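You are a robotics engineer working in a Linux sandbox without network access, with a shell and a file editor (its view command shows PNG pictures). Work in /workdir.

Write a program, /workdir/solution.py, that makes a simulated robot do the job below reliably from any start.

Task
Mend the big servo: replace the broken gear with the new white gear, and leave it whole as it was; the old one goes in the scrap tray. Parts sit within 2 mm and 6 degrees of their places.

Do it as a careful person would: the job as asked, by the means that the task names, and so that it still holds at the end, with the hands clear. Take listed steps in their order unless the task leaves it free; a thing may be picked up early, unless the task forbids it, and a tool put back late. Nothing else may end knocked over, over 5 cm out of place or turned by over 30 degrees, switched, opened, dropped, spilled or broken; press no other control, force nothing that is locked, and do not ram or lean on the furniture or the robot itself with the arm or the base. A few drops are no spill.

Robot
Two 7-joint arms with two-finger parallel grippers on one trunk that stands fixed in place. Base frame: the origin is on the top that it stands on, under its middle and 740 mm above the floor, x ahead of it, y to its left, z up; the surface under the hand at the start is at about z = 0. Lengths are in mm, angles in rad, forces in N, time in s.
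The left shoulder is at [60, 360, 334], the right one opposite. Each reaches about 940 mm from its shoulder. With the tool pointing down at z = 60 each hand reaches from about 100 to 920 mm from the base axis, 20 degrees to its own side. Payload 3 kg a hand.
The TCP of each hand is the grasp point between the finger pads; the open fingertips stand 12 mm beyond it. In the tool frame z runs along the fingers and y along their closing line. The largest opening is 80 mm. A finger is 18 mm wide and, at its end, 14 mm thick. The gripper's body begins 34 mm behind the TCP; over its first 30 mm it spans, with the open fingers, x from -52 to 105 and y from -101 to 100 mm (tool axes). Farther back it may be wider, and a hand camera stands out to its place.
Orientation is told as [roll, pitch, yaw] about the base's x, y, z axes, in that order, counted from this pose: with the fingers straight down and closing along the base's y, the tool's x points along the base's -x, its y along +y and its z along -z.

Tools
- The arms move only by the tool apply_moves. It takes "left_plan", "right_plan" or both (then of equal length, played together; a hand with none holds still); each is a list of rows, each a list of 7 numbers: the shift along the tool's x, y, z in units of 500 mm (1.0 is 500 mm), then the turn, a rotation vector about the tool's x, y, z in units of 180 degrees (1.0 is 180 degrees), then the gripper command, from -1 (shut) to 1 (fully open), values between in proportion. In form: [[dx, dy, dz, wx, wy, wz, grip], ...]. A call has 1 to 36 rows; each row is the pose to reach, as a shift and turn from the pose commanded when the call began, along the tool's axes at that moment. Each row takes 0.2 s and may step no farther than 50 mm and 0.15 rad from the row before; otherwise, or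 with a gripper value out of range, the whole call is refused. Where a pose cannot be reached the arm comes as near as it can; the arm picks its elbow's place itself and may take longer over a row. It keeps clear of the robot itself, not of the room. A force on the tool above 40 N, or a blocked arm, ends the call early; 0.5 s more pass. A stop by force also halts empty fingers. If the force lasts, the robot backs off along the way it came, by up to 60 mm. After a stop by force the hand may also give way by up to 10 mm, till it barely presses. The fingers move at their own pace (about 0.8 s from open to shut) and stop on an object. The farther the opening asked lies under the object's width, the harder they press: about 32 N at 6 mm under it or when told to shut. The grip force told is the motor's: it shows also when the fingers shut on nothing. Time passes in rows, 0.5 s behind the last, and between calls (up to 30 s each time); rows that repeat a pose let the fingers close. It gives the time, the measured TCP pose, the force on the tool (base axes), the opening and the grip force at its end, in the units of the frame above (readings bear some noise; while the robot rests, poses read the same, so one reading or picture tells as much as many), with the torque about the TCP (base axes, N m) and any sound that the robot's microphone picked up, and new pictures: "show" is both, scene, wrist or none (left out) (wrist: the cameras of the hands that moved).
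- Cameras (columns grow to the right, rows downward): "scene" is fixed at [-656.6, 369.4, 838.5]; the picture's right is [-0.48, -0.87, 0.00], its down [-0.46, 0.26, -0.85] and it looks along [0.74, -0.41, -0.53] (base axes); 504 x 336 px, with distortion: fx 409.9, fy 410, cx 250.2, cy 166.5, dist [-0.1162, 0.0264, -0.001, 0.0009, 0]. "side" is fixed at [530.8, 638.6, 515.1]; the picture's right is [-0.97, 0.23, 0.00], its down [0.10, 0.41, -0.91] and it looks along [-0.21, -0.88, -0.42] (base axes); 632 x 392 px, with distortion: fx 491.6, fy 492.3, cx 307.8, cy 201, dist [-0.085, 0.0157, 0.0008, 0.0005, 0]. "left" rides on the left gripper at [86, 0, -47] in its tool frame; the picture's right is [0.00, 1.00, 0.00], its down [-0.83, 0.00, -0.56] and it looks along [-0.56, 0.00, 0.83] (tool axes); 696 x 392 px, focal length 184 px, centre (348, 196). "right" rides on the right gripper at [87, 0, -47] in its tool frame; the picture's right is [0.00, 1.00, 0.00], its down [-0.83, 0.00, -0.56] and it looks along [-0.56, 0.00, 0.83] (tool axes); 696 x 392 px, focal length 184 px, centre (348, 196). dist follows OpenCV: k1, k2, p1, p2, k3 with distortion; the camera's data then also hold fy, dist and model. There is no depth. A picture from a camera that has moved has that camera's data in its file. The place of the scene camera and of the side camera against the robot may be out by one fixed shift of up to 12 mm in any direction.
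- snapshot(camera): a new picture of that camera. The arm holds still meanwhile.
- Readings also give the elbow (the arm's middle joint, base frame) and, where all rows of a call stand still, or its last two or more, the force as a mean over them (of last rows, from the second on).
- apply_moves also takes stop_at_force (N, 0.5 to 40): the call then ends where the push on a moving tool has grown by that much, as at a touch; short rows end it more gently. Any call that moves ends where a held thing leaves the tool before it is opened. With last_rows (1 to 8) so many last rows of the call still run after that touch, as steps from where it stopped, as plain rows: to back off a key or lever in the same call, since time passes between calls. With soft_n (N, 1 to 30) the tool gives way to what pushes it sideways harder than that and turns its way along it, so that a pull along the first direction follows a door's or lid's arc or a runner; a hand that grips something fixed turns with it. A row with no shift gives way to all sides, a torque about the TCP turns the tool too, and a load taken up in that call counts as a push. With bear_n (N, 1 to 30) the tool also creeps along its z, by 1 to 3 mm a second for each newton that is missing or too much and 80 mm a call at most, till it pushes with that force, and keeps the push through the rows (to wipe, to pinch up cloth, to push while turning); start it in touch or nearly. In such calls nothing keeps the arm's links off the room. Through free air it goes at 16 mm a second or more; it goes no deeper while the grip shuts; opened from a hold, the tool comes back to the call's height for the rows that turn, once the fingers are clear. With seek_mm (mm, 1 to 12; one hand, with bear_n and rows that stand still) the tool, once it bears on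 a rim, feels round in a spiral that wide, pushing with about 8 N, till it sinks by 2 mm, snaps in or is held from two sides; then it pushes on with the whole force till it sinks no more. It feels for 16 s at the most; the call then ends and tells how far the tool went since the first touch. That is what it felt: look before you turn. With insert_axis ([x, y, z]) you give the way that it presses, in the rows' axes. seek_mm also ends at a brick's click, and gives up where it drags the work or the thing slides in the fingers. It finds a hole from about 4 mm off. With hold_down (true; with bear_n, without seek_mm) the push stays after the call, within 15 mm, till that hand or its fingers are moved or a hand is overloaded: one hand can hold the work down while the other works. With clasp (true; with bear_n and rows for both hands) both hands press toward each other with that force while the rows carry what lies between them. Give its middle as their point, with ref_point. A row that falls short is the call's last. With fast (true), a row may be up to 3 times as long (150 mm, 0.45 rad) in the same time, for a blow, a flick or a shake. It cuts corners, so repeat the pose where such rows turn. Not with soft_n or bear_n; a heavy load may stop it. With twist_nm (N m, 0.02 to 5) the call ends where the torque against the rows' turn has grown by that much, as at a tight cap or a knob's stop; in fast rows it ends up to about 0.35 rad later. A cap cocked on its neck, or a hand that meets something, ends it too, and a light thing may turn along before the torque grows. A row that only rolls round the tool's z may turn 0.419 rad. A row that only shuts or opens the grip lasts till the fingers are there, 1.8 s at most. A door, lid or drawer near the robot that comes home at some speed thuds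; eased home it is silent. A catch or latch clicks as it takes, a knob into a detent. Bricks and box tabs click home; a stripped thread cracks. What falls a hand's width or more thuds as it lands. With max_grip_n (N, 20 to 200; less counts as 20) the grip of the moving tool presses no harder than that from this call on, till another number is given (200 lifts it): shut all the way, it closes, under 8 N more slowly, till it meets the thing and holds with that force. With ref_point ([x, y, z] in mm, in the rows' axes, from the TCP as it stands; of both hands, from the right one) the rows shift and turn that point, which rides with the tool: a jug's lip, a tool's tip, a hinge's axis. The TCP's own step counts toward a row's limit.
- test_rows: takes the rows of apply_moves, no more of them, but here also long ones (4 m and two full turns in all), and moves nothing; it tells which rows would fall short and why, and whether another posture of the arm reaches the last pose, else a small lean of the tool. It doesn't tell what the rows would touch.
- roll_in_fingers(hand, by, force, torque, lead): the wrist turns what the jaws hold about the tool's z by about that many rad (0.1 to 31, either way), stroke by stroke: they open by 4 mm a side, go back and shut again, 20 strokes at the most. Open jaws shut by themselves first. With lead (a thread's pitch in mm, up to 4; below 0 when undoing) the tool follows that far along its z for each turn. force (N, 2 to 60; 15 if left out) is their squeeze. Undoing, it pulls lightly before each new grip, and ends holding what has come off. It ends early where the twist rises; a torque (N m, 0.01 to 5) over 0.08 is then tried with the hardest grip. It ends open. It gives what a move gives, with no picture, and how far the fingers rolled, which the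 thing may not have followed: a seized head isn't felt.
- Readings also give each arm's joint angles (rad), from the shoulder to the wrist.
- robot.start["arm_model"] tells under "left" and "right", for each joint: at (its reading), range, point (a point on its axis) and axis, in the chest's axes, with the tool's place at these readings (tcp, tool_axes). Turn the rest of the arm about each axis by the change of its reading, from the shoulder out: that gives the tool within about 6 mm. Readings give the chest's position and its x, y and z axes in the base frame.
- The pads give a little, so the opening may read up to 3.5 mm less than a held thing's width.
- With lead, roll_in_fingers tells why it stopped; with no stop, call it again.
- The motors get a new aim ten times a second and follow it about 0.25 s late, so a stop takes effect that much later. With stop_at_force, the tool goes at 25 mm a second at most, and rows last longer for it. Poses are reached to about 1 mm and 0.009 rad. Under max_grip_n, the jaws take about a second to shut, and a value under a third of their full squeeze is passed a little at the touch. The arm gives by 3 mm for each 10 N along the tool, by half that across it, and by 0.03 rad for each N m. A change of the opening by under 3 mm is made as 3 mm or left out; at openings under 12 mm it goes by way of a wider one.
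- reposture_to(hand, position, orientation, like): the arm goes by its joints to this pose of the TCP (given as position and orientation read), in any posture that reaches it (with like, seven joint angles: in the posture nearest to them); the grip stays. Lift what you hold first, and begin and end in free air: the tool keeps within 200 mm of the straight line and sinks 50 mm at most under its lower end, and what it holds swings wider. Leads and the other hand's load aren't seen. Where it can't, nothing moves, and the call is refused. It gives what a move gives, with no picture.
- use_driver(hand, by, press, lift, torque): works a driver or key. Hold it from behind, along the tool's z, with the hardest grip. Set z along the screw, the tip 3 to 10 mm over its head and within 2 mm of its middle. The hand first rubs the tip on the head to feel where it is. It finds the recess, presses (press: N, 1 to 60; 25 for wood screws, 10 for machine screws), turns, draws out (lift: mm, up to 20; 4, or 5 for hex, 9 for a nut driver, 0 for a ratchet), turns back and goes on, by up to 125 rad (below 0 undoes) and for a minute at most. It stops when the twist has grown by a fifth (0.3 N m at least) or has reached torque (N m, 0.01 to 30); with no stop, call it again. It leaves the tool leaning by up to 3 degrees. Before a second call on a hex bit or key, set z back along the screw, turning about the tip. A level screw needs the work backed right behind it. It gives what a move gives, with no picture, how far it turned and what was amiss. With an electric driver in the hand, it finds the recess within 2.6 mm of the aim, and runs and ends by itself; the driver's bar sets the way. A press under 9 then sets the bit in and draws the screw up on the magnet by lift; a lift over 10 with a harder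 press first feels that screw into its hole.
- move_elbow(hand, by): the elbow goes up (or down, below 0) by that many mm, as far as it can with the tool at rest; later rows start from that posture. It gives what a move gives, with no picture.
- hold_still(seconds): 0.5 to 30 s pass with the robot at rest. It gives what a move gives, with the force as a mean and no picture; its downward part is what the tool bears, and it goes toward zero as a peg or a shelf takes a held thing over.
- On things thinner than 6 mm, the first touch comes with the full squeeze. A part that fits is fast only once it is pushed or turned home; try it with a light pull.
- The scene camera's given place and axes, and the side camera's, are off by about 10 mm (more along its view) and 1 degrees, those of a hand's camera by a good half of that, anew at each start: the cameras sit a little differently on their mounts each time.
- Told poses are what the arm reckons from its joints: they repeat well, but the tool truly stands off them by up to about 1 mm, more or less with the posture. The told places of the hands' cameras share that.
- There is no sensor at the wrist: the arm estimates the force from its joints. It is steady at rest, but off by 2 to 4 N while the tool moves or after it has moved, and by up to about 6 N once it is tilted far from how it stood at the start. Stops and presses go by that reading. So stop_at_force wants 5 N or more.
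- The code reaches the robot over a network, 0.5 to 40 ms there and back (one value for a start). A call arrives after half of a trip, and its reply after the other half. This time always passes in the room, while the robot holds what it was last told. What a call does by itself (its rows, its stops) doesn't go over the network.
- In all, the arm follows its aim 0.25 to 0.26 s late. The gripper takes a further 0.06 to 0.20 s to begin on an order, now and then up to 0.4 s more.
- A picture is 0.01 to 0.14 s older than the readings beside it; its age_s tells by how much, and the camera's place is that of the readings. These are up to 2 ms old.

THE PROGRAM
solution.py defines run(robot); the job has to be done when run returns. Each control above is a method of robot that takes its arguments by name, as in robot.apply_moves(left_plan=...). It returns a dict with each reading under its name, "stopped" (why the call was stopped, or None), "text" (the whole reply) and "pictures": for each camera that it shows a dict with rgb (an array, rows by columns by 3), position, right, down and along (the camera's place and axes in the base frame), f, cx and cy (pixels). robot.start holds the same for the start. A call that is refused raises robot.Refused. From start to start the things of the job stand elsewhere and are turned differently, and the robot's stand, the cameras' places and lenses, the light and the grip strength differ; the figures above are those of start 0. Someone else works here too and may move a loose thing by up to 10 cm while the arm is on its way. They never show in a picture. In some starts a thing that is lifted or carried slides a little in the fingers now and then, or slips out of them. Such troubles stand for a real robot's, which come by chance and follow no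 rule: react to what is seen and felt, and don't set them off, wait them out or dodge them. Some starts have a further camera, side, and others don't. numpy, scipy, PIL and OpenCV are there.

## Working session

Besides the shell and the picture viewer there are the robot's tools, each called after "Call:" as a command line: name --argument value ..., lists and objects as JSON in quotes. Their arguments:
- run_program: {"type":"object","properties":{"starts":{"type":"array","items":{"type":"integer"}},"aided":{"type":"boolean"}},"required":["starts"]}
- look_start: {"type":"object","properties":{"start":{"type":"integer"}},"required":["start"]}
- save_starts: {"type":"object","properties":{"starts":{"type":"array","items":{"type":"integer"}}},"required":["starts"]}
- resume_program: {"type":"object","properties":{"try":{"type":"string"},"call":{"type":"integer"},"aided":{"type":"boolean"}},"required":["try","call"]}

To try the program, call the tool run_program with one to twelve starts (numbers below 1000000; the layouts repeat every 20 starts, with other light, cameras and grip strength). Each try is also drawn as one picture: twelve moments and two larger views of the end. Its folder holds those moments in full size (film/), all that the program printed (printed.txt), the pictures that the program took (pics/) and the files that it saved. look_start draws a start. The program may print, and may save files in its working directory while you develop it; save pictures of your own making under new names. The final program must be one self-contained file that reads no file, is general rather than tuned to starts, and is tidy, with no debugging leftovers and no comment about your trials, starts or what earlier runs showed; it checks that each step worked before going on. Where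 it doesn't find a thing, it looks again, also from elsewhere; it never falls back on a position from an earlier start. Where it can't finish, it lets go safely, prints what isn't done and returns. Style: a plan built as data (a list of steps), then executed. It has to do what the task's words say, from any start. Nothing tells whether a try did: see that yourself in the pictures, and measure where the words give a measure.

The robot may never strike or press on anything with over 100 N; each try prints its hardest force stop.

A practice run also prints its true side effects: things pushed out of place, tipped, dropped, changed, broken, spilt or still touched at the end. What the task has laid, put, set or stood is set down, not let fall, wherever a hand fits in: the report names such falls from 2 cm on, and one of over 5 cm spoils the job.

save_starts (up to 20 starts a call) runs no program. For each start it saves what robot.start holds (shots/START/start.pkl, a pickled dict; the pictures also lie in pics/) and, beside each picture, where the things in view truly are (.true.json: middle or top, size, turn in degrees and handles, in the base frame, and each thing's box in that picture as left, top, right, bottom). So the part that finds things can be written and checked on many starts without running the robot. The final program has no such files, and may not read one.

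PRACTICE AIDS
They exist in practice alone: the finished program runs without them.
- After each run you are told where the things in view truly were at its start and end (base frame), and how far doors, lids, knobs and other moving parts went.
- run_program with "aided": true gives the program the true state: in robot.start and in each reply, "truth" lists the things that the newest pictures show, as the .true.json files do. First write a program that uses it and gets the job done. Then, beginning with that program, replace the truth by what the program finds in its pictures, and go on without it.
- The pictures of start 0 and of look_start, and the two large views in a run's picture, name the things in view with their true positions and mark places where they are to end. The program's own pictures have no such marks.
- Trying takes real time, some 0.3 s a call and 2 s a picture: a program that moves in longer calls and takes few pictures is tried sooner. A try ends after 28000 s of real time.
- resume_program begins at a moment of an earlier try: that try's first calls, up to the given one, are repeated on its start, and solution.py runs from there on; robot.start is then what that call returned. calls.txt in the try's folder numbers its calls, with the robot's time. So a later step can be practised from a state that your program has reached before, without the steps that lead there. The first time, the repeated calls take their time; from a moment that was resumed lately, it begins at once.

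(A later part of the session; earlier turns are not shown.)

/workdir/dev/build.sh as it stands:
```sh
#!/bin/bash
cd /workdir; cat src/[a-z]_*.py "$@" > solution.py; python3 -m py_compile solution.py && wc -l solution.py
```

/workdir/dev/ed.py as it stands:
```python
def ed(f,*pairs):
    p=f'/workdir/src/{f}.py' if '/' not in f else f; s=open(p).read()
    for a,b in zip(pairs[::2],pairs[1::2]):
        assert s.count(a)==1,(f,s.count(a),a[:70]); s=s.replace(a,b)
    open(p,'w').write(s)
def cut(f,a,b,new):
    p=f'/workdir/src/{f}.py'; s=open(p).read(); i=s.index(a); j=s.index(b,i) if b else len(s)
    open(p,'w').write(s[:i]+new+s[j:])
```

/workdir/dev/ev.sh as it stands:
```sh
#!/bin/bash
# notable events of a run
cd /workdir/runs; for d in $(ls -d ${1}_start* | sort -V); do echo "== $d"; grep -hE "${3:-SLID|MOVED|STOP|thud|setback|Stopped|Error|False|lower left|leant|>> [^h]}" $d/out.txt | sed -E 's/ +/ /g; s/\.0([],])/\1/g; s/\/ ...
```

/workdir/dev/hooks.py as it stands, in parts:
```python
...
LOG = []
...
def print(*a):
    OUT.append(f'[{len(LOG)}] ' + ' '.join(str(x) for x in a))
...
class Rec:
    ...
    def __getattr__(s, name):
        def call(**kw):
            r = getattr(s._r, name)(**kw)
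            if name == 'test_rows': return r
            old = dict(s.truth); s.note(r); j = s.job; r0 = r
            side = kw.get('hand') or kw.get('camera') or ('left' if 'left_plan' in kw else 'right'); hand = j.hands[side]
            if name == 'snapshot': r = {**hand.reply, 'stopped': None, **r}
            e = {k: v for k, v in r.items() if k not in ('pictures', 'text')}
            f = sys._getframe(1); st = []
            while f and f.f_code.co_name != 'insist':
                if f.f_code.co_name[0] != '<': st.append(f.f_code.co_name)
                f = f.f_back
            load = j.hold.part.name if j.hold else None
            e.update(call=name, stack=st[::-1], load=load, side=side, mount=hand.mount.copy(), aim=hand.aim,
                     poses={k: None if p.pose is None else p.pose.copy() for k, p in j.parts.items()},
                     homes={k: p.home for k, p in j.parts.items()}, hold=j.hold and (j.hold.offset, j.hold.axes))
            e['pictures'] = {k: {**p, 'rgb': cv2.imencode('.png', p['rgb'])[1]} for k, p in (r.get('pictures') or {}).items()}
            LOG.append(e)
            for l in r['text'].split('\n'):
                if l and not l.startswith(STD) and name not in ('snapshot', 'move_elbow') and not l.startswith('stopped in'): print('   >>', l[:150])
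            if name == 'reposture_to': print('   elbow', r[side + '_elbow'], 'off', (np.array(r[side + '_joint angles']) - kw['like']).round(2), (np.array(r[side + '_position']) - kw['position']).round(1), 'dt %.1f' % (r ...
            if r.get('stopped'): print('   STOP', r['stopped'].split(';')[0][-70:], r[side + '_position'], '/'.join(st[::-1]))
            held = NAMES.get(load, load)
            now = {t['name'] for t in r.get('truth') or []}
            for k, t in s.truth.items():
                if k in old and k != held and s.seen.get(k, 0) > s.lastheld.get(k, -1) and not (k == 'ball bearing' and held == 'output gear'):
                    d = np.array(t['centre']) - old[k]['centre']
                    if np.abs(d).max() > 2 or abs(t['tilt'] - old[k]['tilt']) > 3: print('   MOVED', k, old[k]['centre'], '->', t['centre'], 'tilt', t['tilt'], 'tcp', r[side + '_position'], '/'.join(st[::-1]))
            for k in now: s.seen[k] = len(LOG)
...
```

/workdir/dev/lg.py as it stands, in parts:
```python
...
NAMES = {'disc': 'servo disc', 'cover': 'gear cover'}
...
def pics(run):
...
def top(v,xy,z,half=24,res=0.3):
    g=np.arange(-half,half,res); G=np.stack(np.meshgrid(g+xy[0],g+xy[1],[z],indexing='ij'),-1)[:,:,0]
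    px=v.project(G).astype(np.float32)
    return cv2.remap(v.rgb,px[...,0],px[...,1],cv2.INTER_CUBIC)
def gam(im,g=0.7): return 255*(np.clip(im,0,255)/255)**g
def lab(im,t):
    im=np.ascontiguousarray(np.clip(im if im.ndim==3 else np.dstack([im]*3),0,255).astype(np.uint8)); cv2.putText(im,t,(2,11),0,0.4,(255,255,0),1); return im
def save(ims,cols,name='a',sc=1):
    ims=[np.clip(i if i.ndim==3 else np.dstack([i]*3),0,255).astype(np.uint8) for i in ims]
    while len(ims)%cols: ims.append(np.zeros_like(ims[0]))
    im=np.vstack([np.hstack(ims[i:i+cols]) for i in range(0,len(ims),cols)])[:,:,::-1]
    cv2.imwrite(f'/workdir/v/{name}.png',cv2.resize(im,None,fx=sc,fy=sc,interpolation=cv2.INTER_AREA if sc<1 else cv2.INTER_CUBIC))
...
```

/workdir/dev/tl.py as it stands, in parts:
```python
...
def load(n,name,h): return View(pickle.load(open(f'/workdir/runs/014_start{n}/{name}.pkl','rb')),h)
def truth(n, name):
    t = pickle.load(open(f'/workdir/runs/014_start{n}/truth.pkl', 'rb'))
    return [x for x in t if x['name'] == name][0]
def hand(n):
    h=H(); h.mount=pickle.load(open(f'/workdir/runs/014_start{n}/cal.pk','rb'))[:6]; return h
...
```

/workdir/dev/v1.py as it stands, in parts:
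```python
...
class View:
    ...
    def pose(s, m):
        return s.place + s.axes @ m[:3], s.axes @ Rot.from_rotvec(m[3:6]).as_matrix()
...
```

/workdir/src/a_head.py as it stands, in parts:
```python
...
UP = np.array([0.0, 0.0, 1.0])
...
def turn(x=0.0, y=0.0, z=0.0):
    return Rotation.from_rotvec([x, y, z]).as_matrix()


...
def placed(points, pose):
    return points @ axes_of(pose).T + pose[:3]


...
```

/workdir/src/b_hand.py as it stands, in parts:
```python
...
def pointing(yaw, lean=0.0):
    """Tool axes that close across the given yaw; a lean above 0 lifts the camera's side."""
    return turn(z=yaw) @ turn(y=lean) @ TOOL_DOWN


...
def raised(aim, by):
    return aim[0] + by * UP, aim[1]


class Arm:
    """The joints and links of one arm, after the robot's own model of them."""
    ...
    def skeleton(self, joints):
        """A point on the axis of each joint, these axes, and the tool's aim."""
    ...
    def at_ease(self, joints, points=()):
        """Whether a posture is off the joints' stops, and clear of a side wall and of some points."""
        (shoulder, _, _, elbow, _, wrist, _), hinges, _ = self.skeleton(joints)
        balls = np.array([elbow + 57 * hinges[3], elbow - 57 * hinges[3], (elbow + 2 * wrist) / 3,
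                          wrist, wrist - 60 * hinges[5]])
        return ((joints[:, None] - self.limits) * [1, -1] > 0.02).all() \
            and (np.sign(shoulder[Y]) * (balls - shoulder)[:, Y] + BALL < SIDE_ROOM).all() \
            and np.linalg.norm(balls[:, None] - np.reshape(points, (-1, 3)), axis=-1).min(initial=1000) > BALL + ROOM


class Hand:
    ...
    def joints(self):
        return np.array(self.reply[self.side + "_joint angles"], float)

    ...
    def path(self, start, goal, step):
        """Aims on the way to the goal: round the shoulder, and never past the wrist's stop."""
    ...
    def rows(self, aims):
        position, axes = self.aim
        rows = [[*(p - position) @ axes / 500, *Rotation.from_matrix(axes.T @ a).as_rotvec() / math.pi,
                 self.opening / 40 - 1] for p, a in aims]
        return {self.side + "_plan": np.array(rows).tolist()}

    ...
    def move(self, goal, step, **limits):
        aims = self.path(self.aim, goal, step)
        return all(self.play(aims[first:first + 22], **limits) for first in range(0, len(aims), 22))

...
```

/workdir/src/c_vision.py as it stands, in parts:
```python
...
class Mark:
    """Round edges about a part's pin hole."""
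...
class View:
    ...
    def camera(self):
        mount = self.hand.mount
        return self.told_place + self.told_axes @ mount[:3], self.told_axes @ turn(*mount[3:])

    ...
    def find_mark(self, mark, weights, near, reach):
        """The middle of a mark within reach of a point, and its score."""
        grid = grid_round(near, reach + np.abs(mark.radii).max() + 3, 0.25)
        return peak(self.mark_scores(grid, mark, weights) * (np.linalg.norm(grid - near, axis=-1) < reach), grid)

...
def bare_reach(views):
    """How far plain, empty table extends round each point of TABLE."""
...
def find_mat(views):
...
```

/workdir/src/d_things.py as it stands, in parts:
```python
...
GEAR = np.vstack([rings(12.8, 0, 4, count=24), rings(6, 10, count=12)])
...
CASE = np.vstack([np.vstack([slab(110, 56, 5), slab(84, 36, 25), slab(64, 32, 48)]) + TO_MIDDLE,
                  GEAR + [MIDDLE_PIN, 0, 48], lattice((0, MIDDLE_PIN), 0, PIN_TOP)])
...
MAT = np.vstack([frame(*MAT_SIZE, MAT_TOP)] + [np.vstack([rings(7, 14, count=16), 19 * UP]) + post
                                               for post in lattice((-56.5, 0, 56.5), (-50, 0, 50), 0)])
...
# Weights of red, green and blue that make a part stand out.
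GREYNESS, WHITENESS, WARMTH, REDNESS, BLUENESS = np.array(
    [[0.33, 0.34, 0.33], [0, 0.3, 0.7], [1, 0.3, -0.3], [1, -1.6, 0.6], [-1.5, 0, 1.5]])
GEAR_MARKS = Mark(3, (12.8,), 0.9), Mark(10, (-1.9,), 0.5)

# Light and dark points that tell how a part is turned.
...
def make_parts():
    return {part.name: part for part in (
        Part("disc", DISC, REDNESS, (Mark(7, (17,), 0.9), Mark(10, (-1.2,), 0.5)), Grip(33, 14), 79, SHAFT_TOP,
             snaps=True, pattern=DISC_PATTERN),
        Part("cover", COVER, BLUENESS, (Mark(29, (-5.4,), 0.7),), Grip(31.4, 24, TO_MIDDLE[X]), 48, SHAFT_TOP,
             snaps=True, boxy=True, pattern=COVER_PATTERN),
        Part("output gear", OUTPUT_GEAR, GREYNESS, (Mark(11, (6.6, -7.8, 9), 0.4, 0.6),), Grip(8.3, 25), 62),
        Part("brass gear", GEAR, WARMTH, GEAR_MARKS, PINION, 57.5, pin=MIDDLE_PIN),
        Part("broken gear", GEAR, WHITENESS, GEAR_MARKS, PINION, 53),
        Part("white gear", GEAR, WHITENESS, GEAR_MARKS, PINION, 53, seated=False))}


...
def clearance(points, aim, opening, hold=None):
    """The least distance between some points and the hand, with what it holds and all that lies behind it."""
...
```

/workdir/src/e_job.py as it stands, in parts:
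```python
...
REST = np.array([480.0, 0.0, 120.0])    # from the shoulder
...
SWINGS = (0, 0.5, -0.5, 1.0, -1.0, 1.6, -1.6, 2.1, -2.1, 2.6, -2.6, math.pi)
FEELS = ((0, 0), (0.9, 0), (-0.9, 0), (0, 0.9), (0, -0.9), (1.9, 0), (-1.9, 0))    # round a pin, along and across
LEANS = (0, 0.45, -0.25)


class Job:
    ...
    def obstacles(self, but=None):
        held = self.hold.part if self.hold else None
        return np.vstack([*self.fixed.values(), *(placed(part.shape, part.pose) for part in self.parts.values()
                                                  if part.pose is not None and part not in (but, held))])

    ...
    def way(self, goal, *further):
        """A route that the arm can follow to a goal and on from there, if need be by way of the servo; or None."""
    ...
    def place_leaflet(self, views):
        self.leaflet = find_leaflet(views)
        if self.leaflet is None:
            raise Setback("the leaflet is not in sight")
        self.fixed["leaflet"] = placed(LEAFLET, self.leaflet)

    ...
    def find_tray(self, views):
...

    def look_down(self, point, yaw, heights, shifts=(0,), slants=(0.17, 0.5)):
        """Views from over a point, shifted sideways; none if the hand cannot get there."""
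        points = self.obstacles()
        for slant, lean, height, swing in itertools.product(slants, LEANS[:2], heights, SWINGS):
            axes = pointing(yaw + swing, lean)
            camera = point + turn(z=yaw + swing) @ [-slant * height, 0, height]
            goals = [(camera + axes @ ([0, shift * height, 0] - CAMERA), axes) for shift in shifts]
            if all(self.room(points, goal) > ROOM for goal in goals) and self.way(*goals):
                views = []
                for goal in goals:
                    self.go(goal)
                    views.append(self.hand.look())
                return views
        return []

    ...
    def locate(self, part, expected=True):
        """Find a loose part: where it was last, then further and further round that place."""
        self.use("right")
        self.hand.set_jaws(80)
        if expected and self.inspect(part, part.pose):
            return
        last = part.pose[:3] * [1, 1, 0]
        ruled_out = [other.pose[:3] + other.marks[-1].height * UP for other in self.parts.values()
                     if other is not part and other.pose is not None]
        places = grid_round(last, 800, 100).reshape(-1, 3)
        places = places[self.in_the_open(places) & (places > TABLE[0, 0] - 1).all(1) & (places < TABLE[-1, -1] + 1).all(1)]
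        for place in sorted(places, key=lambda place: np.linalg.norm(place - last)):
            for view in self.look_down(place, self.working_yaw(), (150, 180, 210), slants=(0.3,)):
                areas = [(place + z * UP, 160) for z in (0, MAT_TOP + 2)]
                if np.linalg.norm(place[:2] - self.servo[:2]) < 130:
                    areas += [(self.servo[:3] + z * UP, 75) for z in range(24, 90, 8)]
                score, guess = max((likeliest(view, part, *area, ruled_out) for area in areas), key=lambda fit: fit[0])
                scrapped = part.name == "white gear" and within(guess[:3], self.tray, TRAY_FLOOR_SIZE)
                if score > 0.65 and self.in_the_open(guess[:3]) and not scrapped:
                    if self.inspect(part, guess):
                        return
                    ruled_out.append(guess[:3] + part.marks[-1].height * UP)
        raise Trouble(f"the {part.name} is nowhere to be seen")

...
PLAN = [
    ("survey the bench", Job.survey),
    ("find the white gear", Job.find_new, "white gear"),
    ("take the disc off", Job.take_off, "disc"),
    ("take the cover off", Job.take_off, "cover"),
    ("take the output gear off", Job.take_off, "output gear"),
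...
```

```bash
cd /workdir; dev/ev.sh 021 12; dev/ev.sh 021 5 elbow; grep -n -B12 -A8 "MOVED white" runs/021_start7/out.txt | cut -c1-170
```

```text
== 021_start7
[213] lower left 2.4 [ 60. 180. 15.8] [-1.5 0.6 0. ]
[226] MOVED white gear [63, 179, 5] -> [-32, 202, 5] tilt 0 tcp [65.3, 177.7, 52.4] put_on/fetch/take
[240] setback: the fingers missed the white gear
[242] >> right hand out of reach, approached as far as the arm can: row 5 (row 5: the arm would meet the other arm; short by 8.0 mm and 0.0 rad)
[248] inspect white gear False guess (63.1 179.1 0.4 | 0 0 98.9) true (-32 202 0 | 0 -87)
[250] inspect white gear False guess (-32.3 201.5 0.0 | 0 0 98.9) true (-32 202 0 | 0 -87)
[254] inspect white gear False guess (55.0 271.8 8.0 | 0 0 98.9) true (-32 202 0 | 0 -87)
[273] inspect white gear False guess (203.7 38.7 72.0 | 0 0 98.9) true (-32 202 0 | 0 -87)
[279] inspect white gear False guess (251.8 53.6 40.0 | 0 0 98.9) true (-32 202 0 | 0 -87)
[301] inspect white gear False guess (281.5 73.1 56.0 | 0 0 98.9) true (-32 202 0 | 0 -87)
[317] inspect white gear False guess (300.7 532.2 8.0 | 0 0 98.9) true (-32 202 0 | 0 -87)
[326] inspect white gear False guess (269.1 6.4 0.0 | 0 0 98.9) true (-32 202 0 | 0 -87)
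== 021_start9
[141] tray False 0 (149.4 -211.1 0.0 | 0 0 102.5)
[170] >> left hand out of reach, approached as far as the arm can: row 3 (row 3: the arm would meet the other arm; short by 9.0 mm and 0.0 rad)
[173] tray False 0 (149.4 -211.1 0.0 | 0 0 102.5)
[186] setback: no hand gets at the white gear
[198] setback: no hand gets at the white gear
[227] SLID white gear [ 0.4 -0.4 4.6 7.3] -> [0.1 0.3 6.4 7.3] tilt 22 tcp [360.3, 300.1, 19.4] w 24.1 put_on/fetch/set_down/lower
[232] lower left 2.0 [360.2 300.1 14.7] [-1.6 0.1 1.3]
[468] tray False 0 (149.4 -211.1 0.0 | 0 0 102.5)
[472] inspect broken gear False guess (148.9 -210.9 3.8 | 0 0 42.8) true (148 -211 4 | 0 -138)
[479] inspect broken gear False guess (190.8 1.6 88.0 | 0 0 42.8) true (148 -211 4 | 0 -138)
[486] >> the right forearm leant on something, up to 41 N
[486] STOP ow 14 (right hand): the arm was blocked (forearm on something outside) [339.8, -170.2, 225.5] rest
== 021_start10
[181] MOVED brass gear [340, 120, 5] -> [390, 137, 5] tilt 0 tcp [253.6, 237.3, 63.9] put_on/fetch/locate/inspect/look_down
[190] setback: no hand gets at the white gear
[201] setback: no hand gets at the white gear
[212] setback: no hand gets at the white gear
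[223] setback: no hand gets at the white gear
[234] setback: no hand gets at the white gear
[245] setback: no hand gets at the white gear
[245] Stopped: too many setbacks. Not done: put the white gear on; put the brass gear back; put the output gear back; put the cover back; put the disc back; see that the 
== 021_start17
[137] tray False 0 (191.9 -242.4 0.0 | 0 0 128.2)
[166] tray False 0 (191.9 -242.4 0.0 | 0 0 128.2)
[171] inspect broken gear False guess (197.9 -237.8 3.9 | 0 0 38.5) true (197 -238 4 | 0 -142)
[396] tray False 0 (191.9 -242.4 0.0 | 0 0 128.2)
[401] inspect broken gear False guess (197.6 -237.4 2.1 | 0 0 38.5) true (197 -238 4 | 0 -142)
== 021_start7
[219] elbow [111, -161.2, 587.9] off [-0.01 0. 0.01 -0. -0.01 0. 0.01] [-0.5 0.1 -0.3] dt 1.1
[220] elbow [83.9, -158, 589.2] off [-0.02 -0. 0.01 0. -0.02 -0. 0.01] [-0.5 -0. -0.3] dt 1.0
[305] elbow [270.9, -342.1, 582.8] off [ 0.02 -0.03 -0.02 0.01 0.04 -0.02 -0.02] [ 0. -0.2 0.3] dt 1.8
[306] elbow [215, -297.1, 614] off [ 0.02 -0.01 -0.01 0. 0.02 -0. -0.02] [-0.7 -0.1 -0.2] dt 1.2
[307] elbow [186, -275, 622.8] off [ 0. -0. -0. -0. 0.01 0.01 -0. ] [0. 0.6 0.2] dt 1.1
== 021_start9
[279] elbow [234.2, -461.1, 590.8] off [-0.01 -0.01 0.01 0. 0.01 -0.01 -0.01] [0.1 0.3 0.6] dt 1.3
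[280] elbow [40, -290, 652.1] off [ 0.56 -0.31 -0.49 0.06 0.5 0.1 -0.36] [-0.1 0.2 0.2] dt 2.4
[281] elbow [16.9, -269.8, 644.8] off [ 0.04 0.02 -0.04 0. -0.04 -0.01 0.03] [0.3 0.2 0.3] dt 1.1
[282] elbow [40.9, -290, 652.9] off [-0. 0.01 -0. -0. -0.01 -0. 0.01] [-0.3 0.5 -0.3] dt 1.0
[283] elbow [53.9, -302, 655.1] off [-0.05 -0.01 0.06 -0. 0.02 0.01 -0.01] [-0.3 0.3 0.2] dt 1.1
== 021_start10
[80] elbow [59, -286, 652] off [ 0.24 -0.09 -0.19 0.01 0.21 0.04 -0.15] [-0.1 0.6 -0. ] dt 3.1
[81] elbow [63, -288.1, 653] off [ 0.01 -0.01 -0.01 0. 0.02 0.01 -0.02] [-0. 0.1 -0.2] dt 1.0
[82] elbow [72.1, -292.1, 652.9] off [-0.01 0.01 0.01 -0. -0. -0. -0. ] [-0.2 0.1 -0.3] dt 1.1
[83] elbow [76.2, -294.1, 652.8] off [-0.07 0. 0.07 -0. 0.01 -0. -0.02] [-0.1 0.1 -0.1] dt 1.1
[84] elbow [79.9, -294.9, 652.9] off [-0.13 -0. 0.14 -0. 0.02 0. -0.02] [-0.1 0.2 -0.2] dt 1.1
== 021_start17
22-[165]   took broken gear right w 10.4 [-0.6 -0.  17.3]
23-[174]   let go (282.1 -90.2 4.0 | 0 0 1.3)
24-[179]   tray True 2 (288.8 -87.7 0.0 | 0 0 106.8)
25-[183]   inspect broken gear True (282.0 -89.8 3.2 | 0 0 1.3) true (282 -90 4 | 0 179)
26-[183] put_on white gear
27-[188]   inspect white gear True (232.3 226.7 11.4 | 25 -4 90.1) true (232 224 6 | 24 -97)
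28-[205]   took white gear right w 24.5 [-0.3  0.   9.5]
29-[213]   lower left 2.4 [ 60.  180.   15.8] [-1.5  0.6  0. ]
30-[215]   let go (60.0 180.3 6.3 | 0 0 98.9)
31-[219]    elbow [111.0, -161.2, 587.9] off [-0.01  0.    0.01 -0.   -0.01  0.    0.01] [-0.5  0.1 -0.3] dt 1.1
32-[220]    elbow [83.9, -158.0, 589.2] off [-0.02 -0.    0.01  0.   -0.02 -0.    0.01] [-0.5 -0.  -0.3] dt 1.0
33-[224]   inspect white gear True (63.1 179.1 0.4 | 0 0 98.9) true (63 179 0 | 0 -89)
34:[226]    MOVED white gear [63.0, 179.0, 5.0] -> [-32.0, 202.0, 5.0] tilt 0 tcp [65.3, 177.7, 52.4] put_on/fetch/take/go/travel/play
35-[240] setback: the fingers missed the white gear
36-[242]    >> right hand out of reach, approached as far as the arm can: row 5 (row 5: the arm would meet the other arm; short by 8.0 mm and 0.0 rad)
37-[248]   inspect white gear False guess (63.1 179.1 0.4 | 0 0 98.9) true (-32 202 0 | 0 -87)
38-[250]   inspect white gear False guess (-32.3 201.5 0.0 | 0 0 98.9) true (-32 202 0 | 0 -87)
39-[254]   inspect white gear False guess (55.0 271.8 8.0 | 0 0 98.9) true (-32 202 0 | 0 -87)
40-[273]   inspect white gear False guess (203.7 38.7 72.0 | 0 0 98.9) true (-32 202 0 | 0 -87)
41-[279]   inspect white gear False guess (251.8 53.6 40.0 | 0 0 98.9) true (-32 202 0 | 0 -87)
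42-[301]   inspect white gear False guess (281.5 73.1 56.0 | 0 0 98.9) true (-32 202 0 | 0 -87)
```

```bash
cd /workdir; cat > dev/q8.py <<'E'
exec(open('dev/lg.py').read())
run=sys.argv[1]; L=pickle.load(open(f'runs/{run}/log.pkl','rb'))
S=pickle.load(open('shots/0/start.pkl','rb')); arm=Arm(S['arm_model']['right'],S['chest position'])
for a,b in zip(sys.argv[2::2],sys.argv[3::2]):
  for i in range(int(a),int(b)+1):
    e=L[i-1]
    if e['call']=='snapshot' or e['side']!='right': continue
    q=np.array(e['right_joint angles']); P,A,_=arm.skeleton(q)
    print(i,e['call'][:4],np.round(e['right_position']),np.round(e['right_orientation'],1),q.round(2),'ext %.0f'%(min((P[3]+s*57*A[3])[1] for s in (1,-1))-55),arm.at_ease(q),'/'.join(s for s in e['stack'] if s not in('go','travel','play','move'))[-32:])
E
python3 dev/q8.py 021_start9 268 285 466 488
```

```text
268 appl [203. -16.  77.] [0.  0.  1.6] [-0.12  0.34  1.1   2.74 -0.88  0.39  0.23] ext -390 True put_on/feel_on/lower/rise
269 appl [203. -16.  74.] [0.  0.  1.6] [-0.1   0.34  1.08  2.73 -0.9   0.39  0.24] ext -389 True put_on/feel_on/lower/rise
270 appl [203. -17.  72.] [0.  0.  1.6] [-0.09  0.35  1.06  2.73 -0.92  0.38  0.25] ext -388 True put_on/feel_on/lower/rise
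271 appl [203. -16.  72.] [0.  0.  1.6] [-0.08  0.35  1.05  2.73 -0.92  0.39  0.26] ext -387 True put_on/feel_on/lower/rise
272 appl [203. -16.  72.] [0.  0.  1.6] [-0.08  0.35  1.05  2.73 -0.92  0.39  0.26] ext -387 True put_on/relax
273 appl [203. -16.  72.] [0.  0.  1.6] [-0.08  0.35  1.05  2.73 -0.92  0.39  0.26] ext -387 True put_on/let_go/set_jaws
274 appl [204. -17. 106.] [0.  0.  1.6] [-0.44  0.28  1.46  2.77 -0.7   0.44  0.1 ] ext -411 True put_on/let_go/rise
275 appl [204. -17. 106.] [0.  0.  1.6] [-0.44  0.28  1.46  2.77 -0.7   0.44  0.1 ] ext -411 True put_on/set_jaws
276 appl [203.  54. 104.] [ 0.  -0.   1.6] [ 0.01  0.39  1.12  2.56 -0.74  0.52  0.19] ext -365 True put_on/sits/look_down
278 appl [329. -51. 178.] [ 0.  -0.   0.8] [-1.16  0.32  1.95  2.66 -0.49  0.65  0.4 ] ext -486 True n/fetch/locate/inspect/look_down
279 repo [329. -50. 179.] [-0.  -0.   0.8] [-0.94  0.66  1.72  2.62 -0.91  0.88  0.69] ext -547 False te/inspect/look_down/raise_elbow
280 repo [329. -50. 178.] [-0.   0.   0.8] [-0.07 -0.22  0.97  2.67  0.32  0.62 -0.18] ext -381 True te/inspect/look_down/raise_elbow
281 repo [330. -50. 178.] [-0.   0.   0.8] [-0.26 -0.3   1.18  2.66  0.47  0.66 -0.3 ] ext -359 True te/inspect/look_down/raise_elbow
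282 repo [329. -50. 178.] [-0.   0.   0.8] [-0.08 -0.22  0.97  2.67  0.31  0.62 -0.18] ext -381 True te/inspect/look_down/raise_elbow
283 repo [329. -50. 178.] [-0.   0.   0.8] [ 0.1  -0.18  0.79  2.68  0.22  0.61 -0.12] ext -393 True te/inspect/look_down/raise_elbow
284 repo [329. -50. 178.] [-0.   0.   0.8] [ 0.33 -0.15  0.55  2.68  0.14  0.6  -0.06] ext -404 True te/inspect/look_down/raise_elbow
285 repo [329. -50. 178.] [-0.   0.   0.8] [ 0.56 -0.14  0.3   2.68  0.07  0.6  -0.01] ext -412 True te/inspect/look_down/raise_elbow
466 appl [203. -16. 127.] [ 0.  -0.   1.6] [ 0.13 -0.16  1.12  2.81  0.37  0.42 -0.66] ext -361 True put_on/set_jaws
467 appl [204.  54. 134.] [0.  0.  1.6] [ 0.05  0.15  1.14  2.6  -0.29  0.5  -0.13] ext -357 True put_on/sits/look_down
469 appl [ 194. -205.   54.] [0.  0.5 0.7] [-0.21  0.02  1.04  3.    0.04  0.58  0.04] ext -394 True in_tray/locate/inspect/look_down
471 appl [ 158. -166.   55.] [0.  0.5 0.8] [-0.19  0.07  1.2   2.98  0.09  0.58  0.18] ext -381 True in_tray/locate/inspect/look_down
473 appl [178. -60. 103.] [0.  0.  1.2] [ 0.18 -0.2   1.18  2.94  0.61  0.34 -0.42] ext -358 True scrap/in_tray/locate/look_down
474 appl [170. -74. 104.] [0.  0.  1.1] [ 0.27 -0.26  1.15  2.97  0.73  0.36 -0.36] ext -364 True scrap/in_tray/locate/look_down
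476 appl [257.  34. 146.] [-0.  -0.   0.8] [-0.63 -0.17  1.78  2.59  0.32  0.54  0.13] ext -331 True in_tray/locate/inspect/look_down
478 appl [229.  65. 146.] [-0.  -0.   0.8] [-0.67 -0.23  1.92  2.53  0.4   0.57  0.16] ext -309 True in_tray/locate/inspect/look_down
480 appl [ 249. -197.   71.] [0.  0.4 1.6] [-0.59 -0.19  1.53  2.96 -0.15  0.56 -0.52] ext -348 True scrap/in_tray/locate/look_down
482 appl [ 196. -205.   58.] [-0.   0.5  0.7] [-0.58 -0.06  1.46  3.    0.2   0.61 -0.06] ext -377 True in_tray/locate/inspect/look_down
484 appl [ 160. -166.   59.] [-0.   0.5  0.7] [-0.46  0.07  1.45  2.98  0.07  0.59  0.19] ext -387 True in_tray/locate/inspect/look_down
486 appl [ 340. -170.  226.] [0.  0.2 0.4] [-1.65  0.56  2.21  2.68 -0.42  1.1   0.54] ext -589 False rest
487 appl [ 338. -169.  248.] [-0.   0.2  0.4] [-1.66  0.61  2.25  2.65 -0.42  1.19  0.56] ext -598 False recover/rise
488 repo [ 338. -169.  249.] [-0.   0.2  0.4] [-1.65  0.61  2.25  2.65 -0.43  1.19  0.56] ext -597 False rest/raise_elbow
```

```bash
cd /workdir; cat > dev/q4.py <<'E'
exec(open('dev/lg.py').read())
ims=[]
P=make_parts()
a=sys.argv[1:]
for run,name,lo,hi in zip(a[::4],a[1::4],a[2::4],a[3::4]):
    name=[k for k in P if k.startswith(name)][0]; part=P[name]
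    V=[v for v in pics(run) if int(lo)<=v.i<=int(hi)]
    for v in V[-2:]:
        t=v.truth.get(NAMES.get(name,name)) or t; c=np.array(t['centre']); z=t['foot_top_z'][0]
        g=np.array([c[0],c[1],z])
        r=[v.find_mark(m,part.weights,g+m.height*UP,5) for m in part.marks]
        print(run,v.i,v.stack[-30:],v.tcp,[((p-g).round(1)[:2].tolist(),round(float(s),2)) for p,s in r])
        ims.append(lab(gam(top(v,c,z+4,30,0.25)),f'{run[4:]} {v.i}'))
save(ims,min(len(ims),6),'a')
E
python3 dev/q4.py 021_start9 broken 468 472 021_start17 broken 166 171 021_start17 broken 397 401
```

```text
021_start9 470 /locate/inspect/look_down/look [ 194.2 -204.6   54.1] [([0.9, 0.3], 0.53), ([1.0, 0.2], 1.05)]
021_start9 472 /locate/inspect/look_down/look [ 157.9 -165.8   54.6] [([1.4, -0.5], 0.58), ([0.8, 0.1], 1.04)]
021_start17 169 /locate/inspect/look_down/look [ 244.1 -234.9   53.3] [([0.3, 0.4], 0.49), ([0.3, 0.2], 1.06)]
021_start17 171 /locate/inspect/look_down/look [ 210.9 -193.7   53.8] [([0.4, -0.0], 0.68), ([0.1, 0.5], 1.04)]
021_start17 399 /locate/inspect/look_down/look [ 243.2 -234.7   52.3] [([-0.1, 0.2], 0.53), ([-0.1, 0.1], 1.06)]
021_start17 401 /locate/inspect/look_down/look [ 210.2 -194.1   51.8] [([0.2, -0.3], 0.77), ([-0.3, 0.3], 1.04)]
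```

View /workdir/v/a.png

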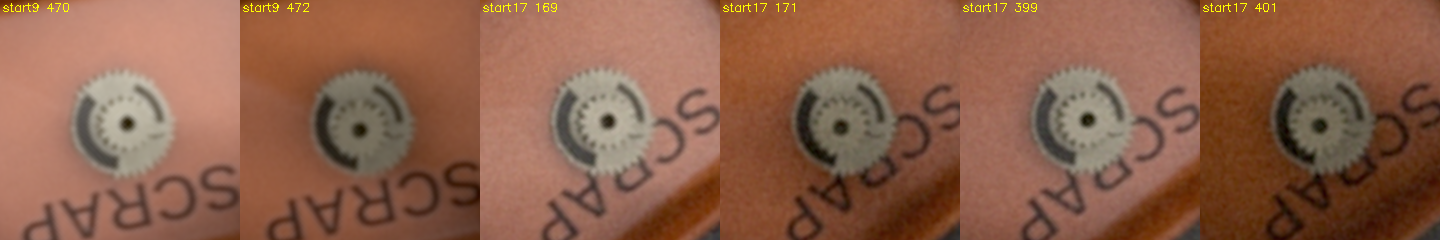

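```bash
cd /workdir; cat > dev/q9.py <<'E'
exec(open('dev/lg.py').read())
import os
V=[]
for r in sorted(glob.glob('runs/019_start*')+glob.glob('runs/021_start*')):
    for v in pics(os.path.basename(r)):
        t=v.truth.get('broken gear')
        if t and 'inspect' in v.stack and t['foot_top_z'][0]<10 and np.linalg.norm(v.camera()[0][:2]-t['centre'][:2])<50: V.append(v)
print(len(V))
for w in ([0,.3,.7],[-.4,.5,.9],[-.8,.6,1.2],[-1.2,1,1.2]):
  for m in (Mark(3,(12.8,),0.9),Mark(3,(13,),0.6),Mark(3,(13.3,),0.9)):
    S=[];E=[];S2=[]
    for v in V:
        t=v.truth['broken gear']; g=np.array([*t['centre'][:2],t['foot_top_z'][0]])
        p,s=v.find_mark(m,np.array(w),g+3*UP,8); p2,s2=v.find_mark(GEAR_MARKS[1],np.array(w),g+10*UP,4)
        S.append(s);S2.append(s2);E.append(np.linalg.norm((p-p2)[:2]))
    print(w,m.radii,m.blur,'min %.2f med %.2f hole min %.2f  off med %.2f max %.2f'%(min(S),np.median(S),min(S2),np.median(E),max(E)))
E
python3 dev/q9.py
cat > dev/state.py <<'E'
import pickle,time,glob,sys
exec(open('/workdir/dev/lg.py').read()); exec(open('/workdir/src/e_job.py').read())
def state(run,i):
    L=pickle.load(open(f'/workdir/runs/{run}/log.pkl','rb'))
    class Rb:
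        start=pickle.load(open(f"/workdir/shots/{int(run.split('start')[1])%20}/start.pkl",'rb')); Refused=KeyError
        def test_rows(s,**k): return {'text':'every row is in reach'}
    j=Job(Rb()); V=[]
    for v in pics(run):
        V.append(v)
        if len(V)==4: break
    e=L[i-1]
    for v in V: v.hand=j.hand
    j.hand.mount=e['mount'] if e['side']=='right' else L[45]['mount']
    j.place_leaflet(V); j.servo=e['homes']['cover']*[1,1,0,1,1,1]; j.fixed['servo']=placed(CASE,j.servo)
    j.mat,j.bare=find_mat(V),bare_reach(V); j.fixed['mat']=placed(MAT,j.mat); j.find_tray(V)
    for k,p in j.parts.items(): p.home,p.pose=e['homes'][k],e['poses'][k]; p.seated=p.pose is not None and p.pose[2]>40
    for h in j.hands.values(): h.reply=e; h.aim=h.position,h.axes
    j.V=V; return j
E
cat > dev/q10.py <<'E'
exec(open('dev/state.py').read())
j=state('021_start10',186); p=j.parts['white gear']; print(j.mat,p.pose,j.hand.position)
pts=j.obstacles(but=p); tip=p.pose[:3]+5.1*UP; pts=pts[pts[:,2]>tip[2]-.5]
for yaw in range(45,136,15):
    aim=(tip+12*UP,pointing(math.radians(yaw))); print(yaw,round(clearance(pts,aim,18.5),1),bool(j.way(raised(aim,35),aim)))
E
python3 dev/q10.py
```

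```text
42
[0, 0.3, 0.7] (12.8,) 0.9 min 0.49 med 0.71 hole min 1.04  off med 0.59 max 5.94
[0, 0.3, 0.7] (13,) 0.6 min 0.77 med 0.89 hole min 1.04  off med 0.56 max 0.83
[0, 0.3, 0.7] (13.3,) 0.9 min 0.59 med 0.81 hole min 1.04  off med 0.52 max 0.86
[-0.4, 0.5, 0.9] (12.8,) 0.9 min 0.76 med 0.88 hole min 1.04  off med 0.47 max 0.79
[-0.4, 0.5, 0.9] (13,) 0.6 min 0.92 med 0.97 hole min 1.04  off med 0.47 max 0.75
[-0.4, 0.5, 0.9] (13.3,) 0.9 min 0.85 med 0.96 hole min 1.04  off med 0.45 max 0.73
[-0.8, 0.6, 1.2] (12.8,) 0.9 min 0.81 med 0.94 hole min 1.04  off med 0.43 max 0.72
[-0.8, 0.6, 1.2] (13,) 0.6 min 0.89 med 1.00 hole min 1.04  off med 0.35 max 0.64
[-0.8, 0.6, 1.2] (13.3,) 0.9 min 0.83 med 0.99 hole min 1.04  off med 0.37 max 0.90
[-1.2, 1, 1.2] (12.8,) 0.9 min 0.75 med 0.96 hole min 1.03  off med 0.35 max 0.59
[-1.2, 1, 1.2] (13,) 0.6 min 0.79 med 1.00 hole min 1.03  off med 0.32 max 0.62
[-1.2, 1, 1.2] (13.3,) 0.9 min 0.74 med 0.98 hole min 1.03  off med 0.34 max 0.88
[237.77429922 238.17185615   0.           0.           0.
   0.        ] [182.20438271 216.90153085   5.51755889   0.           0.
   1.57186862] [ 554.6 -286.   354. ]
45 -1.6 True
60 2.0 True
75 4.8 True
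90 8.1 True
105 5.8 True
120 3.0 True
135 -0.3 True
```

```bash
cd /workdir; cat > dev/e11.py <<'E'

import re
def run(robot):
    job = Job(robot)
    R, L = job.hands['right'], job.hands['left']
    for h in (R, L): h.move(raised(h.aim, 454 - h.aim[0][Z]), 30.0)
    L.move((L.arm.points[0] + REST, pointing(0)), 25)
    R.move((np.array([300, 100, 300.]), pointing(1.57)), 25); R.move((np.array([280, 150, 100.]), pointing(1.57)), 25)
    for b in (0, -25, 30, 60):
        b = math.radians(b)
        L.move((L.arm.points[0] + turn(z=b) @ REST, pointing(b)), 25)
        for lean in (0, 0.45, -0.25):
            s = ''
            for yaw in (-60, -30, 0, 30, 60, 75, 90, 105, 120, 150, 180, 210, 240, 255):
                A = pointing(math.radians(yaw), lean)
                way = R.path(R.aim, (np.array([282, 150, 17.]), A), 25)[::-1][::4][::-1]
                t = robot.test_rows(**R.rows(way + [(np.array([282 - 5 * k, 150 + 3.35 * k, 17.]), A) for k in range(8, 30)]))['text']
                m = re.search(r'short: row (\d+)', t)
                s += ' %d:%s' % (yaw, int(m.group(1)) - len(way) - 13 if m else 'ok')
            print(round(math.degrees(b)), lean, s)
E
dev/build.sh dev/e11.py
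```

```text
1219 solution.py
```

Call:
run_program --starts '[10]' --aided true

```text
start 10: the program ran to its end; ended at 26 s after 177 calls; force stops 0; side effects: none; picture: runs/022_start10/film.png
truly, at the start (base frame, mm): white gear middle [182.0, 217.0, 11.0], turned -105.0 degrees; gear cover middle [203.0, 50.0, 63.0], turned -90.0 degrees; servo disc middle [203.0, 33.0, 84.0], turned -90.0 degrees; scrap tray top [310.0, -43.0, 4.0], turned -68.0 degrees; servo leaflet middle [507.0, -69.0, 133.0], turned -96.0 degrees; number six rib middle [437.0, 483.0, 18.0], turned -180.0 degrees; number three rib middle [404.0, 476.0, 18.0], turned -180.0 degrees; number eight rib middle [371.0, 487.0, 18.0], turned -180.0 degrees; number one rib middle [338.0, 472.0, 18.0], turned -180.0 degrees; number five rib middle [305.0, 481.0, 18.0], turned -180.0 degrees; number nine rib middle [272.0, 490.0, 18.0], turned -180.0 degrees; scrap tray middle [310.0, -43.0, 10.0], turned -68.0 degrees; number two rib middle [239.0, 474.0, 18.0], turned -180.0 degrees
truly, at the end (base frame, mm): white gear middle [182.0, 217.0, 11.0], turned -105.0 degrees; gear cover middle [203.0, 50.0, 63.0], turned -90.0 degrees; servo disc middle [203.0, 33.0, 84.0], turned -90.0 degrees; scrap tray top [310.0, -43.0, 4.0], turned -68.0 degrees; scrap tray middle [310.0, -43.0, 10.0], turned -68.0 degrees; servo leaflet middle [507.0, -69.0, 133.0], turned -96.0 degrees; number two rib middle [239.0, 474.0, 18.0], turned -180.0 degrees; number one rib middle [338.0, 472.0, 18.0], turned -180.0 degrees; number five rib middle [305.0, 481.0, 18.0], turned -180.0 degrees; number nine rib middle [272.0, 490.0, 18.0], turned -180.0 degrees; number seven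 rib middle [206.0, 485.0, 18.0], turned -180.0 degrees; number four rib middle [173.0, 478.0, 18.0], turned -180.0 degrees; number eight rib middle [371.0, 487.0, 18.0], turned -180.0 degrees; number three rib middle [404.0, 476.0, 18.0], turned -180.0 degrees; number six rib middle [437.0, 483.0, 18.0], turned -180.0 degrees; wing leaflet middle [561.0, 780.0, 133.0], turned -90.0 degrees
0 0  -60:-3 -30:-3 0:3 30:-2 60:-1 75:1 90:7 105:6 120:6 150:6 180:2 210:-2 240:-2 255:1
0 0.45  -60:3 -30:4 0:6 30:-1 60:-4 75:-4 90:-2 105:-2 120:-3 150:-3 180:-5 210:-3 240:1 255:6
0 -0.25  -60:-6 -30:-5 0:0 30:-3 60:0 75:4 90:8 105:8 120:8 150:8 180:5 210:-1 240:-3 255:-3
-25 0  -60:-3 -30:-3 0:3 30:-2 60:-1 75:1 90:7 105:6 120:6 150:6 180:2 210:-2 240:-2 255:1
-25 0.45  -60:3 -30:4 0:6 30:-1 60:-4 75:-4 90:-2 105:-2 120:-3 150:-3 180:-5 210:-3 240:1 255:6
-25 -0.25  -60:-6 -30:-5 0:0 30:-3 60:0 75:4 90:8 105:8 120:8 150:8 180:5 210:-1 240:-3 255:-3
30 0  -60:-3 -30:-3 0:3 30:-2 60:-1 75:1 90:7 105:6 120:6 150:6 180:2 210:-2 240:-2 255:1
30 0.45  -60:3 -30:4 0:6 30:-1 60:-4 75:-4 90:-2 105:-2 120:-3 150:-3 180:-5 210:-3 240:1 255:6
30 -0.25  -60:-6 -30:-5 0:0 30:-3 60:0 75:4 90:8 105:8 120:8 150:8 180:5 210:-1 240:-3 255:-3
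60 0  -60:-3 -30:-3 0:3 30:-2 60:-1 75:1 90:7 105:6 120:6 150:6 180:2 210:-2 240:-2 255:1
60 0.45  -60:3 -30:4 0:6 30:-1 60:-4 75:-4 90:-2 105:-2 120:-3 150:-3 180:-5 210:-3 240:1 255:6
60 -0.25  -60:-6 -30:-5 0:0 30:-3 60:0 75:4 90:8 105:8 120:8 150:8 180:5 210:-1 240:-3 255:-3
```

```bash
cd /workdir; cat > /tmp/e3.py <<'E'
exec(open('/workdir/dev/ed.py').read())
ed('b_hand','''        return ((joints[:, None] - self.limits) * [1, -1] > 0.02).all() \\
''','''        return ((joints[:, None] - self.limits) * [1, -1] > 0.02).all() and abs(joints[2]) < 0.7 \\
''','"""Whether a posture is off the joints\' stops, and clear of a side wall and of some points."""','"""Whether a posture is nearly upright, off the joints\' stops, and clear of a side wall and some points."""')
ed('d_things','''GREYNESS, WHITENESS, WARMTH, REDNESS, BLUENESS = np.array(
    [[0.33, 0.34, 0.33], [0, 0.3, 0.7], [1, 0.3, -0.3], [1, -1.6, 0.6], [-1.5, 0, 1.5]])
GEAR_MARKS = Mark(3, (12.8,), 0.9), Mark(10, (-1.9,), 0.5)
''','''GREYNESS, WHITENESS, COOLNESS, WARMTH, REDNESS, BLUENESS = np.array(
    [[0.33, 0.34, 0.33], [0, 0.3, 0.7], [-0.5, 0.5, 1], [1, 0.3, -0.3], [1, -1.6, 0.6], [-1.5, 0, 1.5]])
RIM, SMEARED_RIM, PIN_HOLE = Mark(3, (12.8,), 0.9), Mark(3, (13,), 0.6), Mark(10, (-1.9,), 0.5)
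''','WARMTH, GEAR_MARKS,','WARMTH, (RIM, PIN_HOLE),','"broken gear", GEAR, WHITENESS, GEAR_MARKS,','"broken gear", GEAR, COOLNESS, (SMEARED_RIM, PIN_HOLE),','WHITENESS, GEAR_MARKS,','WHITENESS, (RIM, PIN_HOLE),')
ed('e_job','''LEANS = (0, 0.45, -0.25)
''','''LEANS = (0, 0.45, -0.25)
LOOKS = ((0, 0.2), (0.45, 0.1), (0.45, -0.3), (0, 0.6))     # lean of the tool, slant of the line of sight
''',', slants=(0.17, 0.5)):','):','for slant, lean, height, swing in itertools.product(slants, LEANS[:2], heights, SWINGS):','for (lean, slant), height, swing in itertools.product(LOOKS, heights, SWINGS):',', slants=(0.3,))',')')
ed('/workdir/dev/hooks.py',"""            if name == 'test_rows': return r
""","""            if name == 'test_rows':
                if 'every row' not in r['text']: print('      test', len(list(kw.values())[0]), r['text'][:170].replace(' hand would fall short', ''))
                return r
""","'dt %.1f' % (r['time'] - LOG[-2]['time']))","'dt %.1f' % (r['time'] - LOG[-2]['time']), 'dev %.1f' % max(np.linalg.norm(hand.arm.skeleton(hand.joints + t * (np.array(r[side + '_joint angles']) - hand.joints))[2][0] - kw['position']) for t in (.3, .5, .7)))")
E
python3 /tmp/e3.py; cat > dev/e12.py <<'E'

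PLAN[2:] = [("x", Job.take_off, "white gear")]
TRIES = 1
E
dev/build.sh dev/hooks.py dev/e12.py
```

```text
1298 solution.py
```

Call:
run_program --starts '[10]' --aided true

```text
start 10: the program ran to its end; ended at 84 s after 176 calls; force stops 0; side effects: none; picture: runs/023_start10/film.png
truly, at the start (base frame, mm): white gear middle [182.0, 217.0, 11.0], turned -105.0 degrees; gear cover middle [203.0, 50.0, 63.0], turned -90.0 degrees; servo disc middle [203.0, 33.0, 84.0], turned -90.0 degrees; scrap tray top [310.0, -43.0, 4.0], turned -68.0 degrees; servo leaflet middle [507.0, -69.0, 133.0], turned -96.0 degrees; number six rib middle [437.0, 483.0, 18.0], turned -180.0 degrees; number three rib middle [404.0, 476.0, 18.0], turned -180.0 degrees; number eight rib middle [371.0, 487.0, 18.0], turned -180.0 degrees; number one rib middle [338.0, 472.0, 18.0], turned -180.0 degrees; number five rib middle [305.0, 481.0, 18.0], turned -180.0 degrees; number nine rib middle [272.0, 490.0, 18.0], turned -180.0 degrees; scrap tray middle [310.0, -43.0, 10.0], turned -68.0 degrees; number two rib middle [239.0, 474.0, 18.0], turned -180.0 degrees
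truly, at the end (base frame, mm): white gear middle [182.0, 217.0, 11.0], turned -105.0 degrees; gear cover middle [203.0, 50.0, 63.0], turned -90.0 degrees; servo disc middle [203.0, 33.0, 84.0], turned -90.0 degrees; scrap tray top [310.0, -43.0, 4.0], turned -68.0 degrees
calls 55 cpu 6 setbacks 1 | [53] Stopped: too many setbacks. Not done: x
```

```bash
cd /workdir; cut -c1-200 runs/023_start10/out.txt | head -30
```

```text
[0] survey
[9]    elbow [44.0, -320.9, 658.1] off [-0.06 -0.01  0.06  0.    0.01  0.   -0.01] [-0.6 -0.3  0.1] dt 1.1 dev 1.3
[10]    elbow [59.0, -328.8, 659.0] off [-0.03 -0.    0.03  0.    0.01  0.   -0.01] [-0.4 -0.4  0.2] dt 1.1 dev 1.3
[11]    elbow [69.0, -333.8, 658.9] off [-0.05 -0.    0.05  0.    0.01 -0.   -0.01] [-0.3 -0.4  0.1] dt 1.1 dev 1.0
[33]   mount [-5.093e+00 -8.820e-01  1.098e+00 -5.000e-03 -1.100e-02  0.000e+00] (202.8 32.7 0.0 | 0 0 90.1) (202.8 32.7 79.0 | 0 0 89.9)
[33]   tray True 4 (309.4 -42.6 0.0 | 0 0 112.5)
[33] find_new white gear
[33]       test 5 right: row 4, 5 (row 4: the arm would meet the other arm; short by 8.0 mm and 0.0 rad; no clear posture reaches the last pose from here; it does wit
[33]       test 10 right: row 9, 10 (row 9: the arm would meet the other arm; short by 5.0 mm and 0.0 rad; no clear posture reaches the last pose from here; it does wi
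[35]       test 3 right: row 1, 2, 3 (row 1: the arm would meet the robot's body; short by 12.0 mm and 0.0 rad; no clear posture reaches the last pose from here)
[35]       test 14 right: row 12, 13, 14 (row 12: the arm would meet the robot's body; short by 10.0 mm and 0.017 rad; no clear posture reaches the last pose from here
[35]       test 6 right: row 2, 3, 4, 5, 6 (row 2: the arm would meet the robot's body; short by 10.0 mm and 0.175 rad; no clear posture reaches the last pose from he
[35]       test 14 right: row 13, 14 (row 13: the arm would meet the robot's body; short by 21.0 mm and 0.052 rad; no clear posture reaches the last pose from here)
[35]       test 4 right: row 1, 2, 3, 4 (row 1: the arm would meet the robot's body; short by 12.0 mm and 0.052 rad; no clear posture reaches the last pose from here;
[35]       test 14 right: row 12, 13, 14 (row 12: the arm would meet the other arm; short by 19.0 mm and 0.07 rad; no clear posture reaches the last pose from here; it
[35]       test 8 right: row 2, 3, 4, 5, 6, 7, 8 (row 2: the arm would meet the robot's body; short by 8.0 mm and 0.122 rad; no clear posture reaches the last pose fr
[35]       test 7 right: row 2, 3, 4, 5, 6, 7 (row 2: the arm would meet the robot's body; short by 8.0 mm and 0.122 rad; another posture of the arm reaches the last 
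[37]    elbow [136.1, -240.1, 627.9] off [-0.06  0.01  0.06 -0.   -0.04  0.    0.02] [-0.1 -0.1 -0.5] dt 1.1 dev 0.9
[38]    elbow [119.3, -234.2, 629.9] off [-0.03  0.    0.03 -0.   -0.01  0.    0.01] [-0.  -0.3 -0.5] dt 1.1 dev 1.4
[39]    elbow [108.3, -230.1, 630.1] off [-0.06  0.    0.06 -0.   -0.03  0.    0.02] [-0.2 -0.  -0.5] dt 1.1 dev 1.0
[43]   inspect white gear True (182.3 216.9 6.0 | 0 0 90.1) true (182 217 6 | 0 -105)
[43] take_off white gear
[43]       test 8 right: row 1, 2, 3, 4, 5, 6, 7, 8 (row 1: the arm would meet the robot's body; short by 6.0 mm and 0.122 rad; no clear posture reaches the last pose
[43]       test 14 right: row 2, 3, 4, 5, 6, 7, 8, 9, 10, 11, 12, 13, 14 (row 2: the arm would meet the robot's body; short by 47.0 mm and 0.192 rad; no clear posture 
[43]       test 4 right: row 1, 2, 3, 4 (row 1: the arm would meet the robot's body; short by 2.0 mm and 0.122 rad; no clear posture reaches the last pose from here)
[43]       test 13 right: row 1, 2, 3, 4, 5, 6, 7, 8, 9, 10, 11, 12, 13 (row 1: the arm would meet the robot's body; short by 23.0 mm and 0.087 rad; no clear posture r
[43]       test 10 right: row 1, 2, 3, 4, 5, 6, 7, 8, 9, 10 (row 1: the arm would meet the robot's body; short by 6.0 mm and 0.122 rad; no clear posture reaches the la
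[43]       test 14 right: row 2, 3, 4, 5, 6, 7, 8, 9, 10, 11, 12, 13, 14 (row 2: the arm would meet the robot's body; short by 47.0 mm and 0.192 rad; no clear posture 
[47]   inspect white gear True (182.4 216.7 6.2 | 0 0 90.1) true (182 217 6 | 0 -105)
[47]       test 6 right: row 1, 2, 3, 4, 5, 6 (row 1: the arm would meet the robot's body; short by 11.0 mm and 0.122 rad; another posture of the arm reaches the last
```

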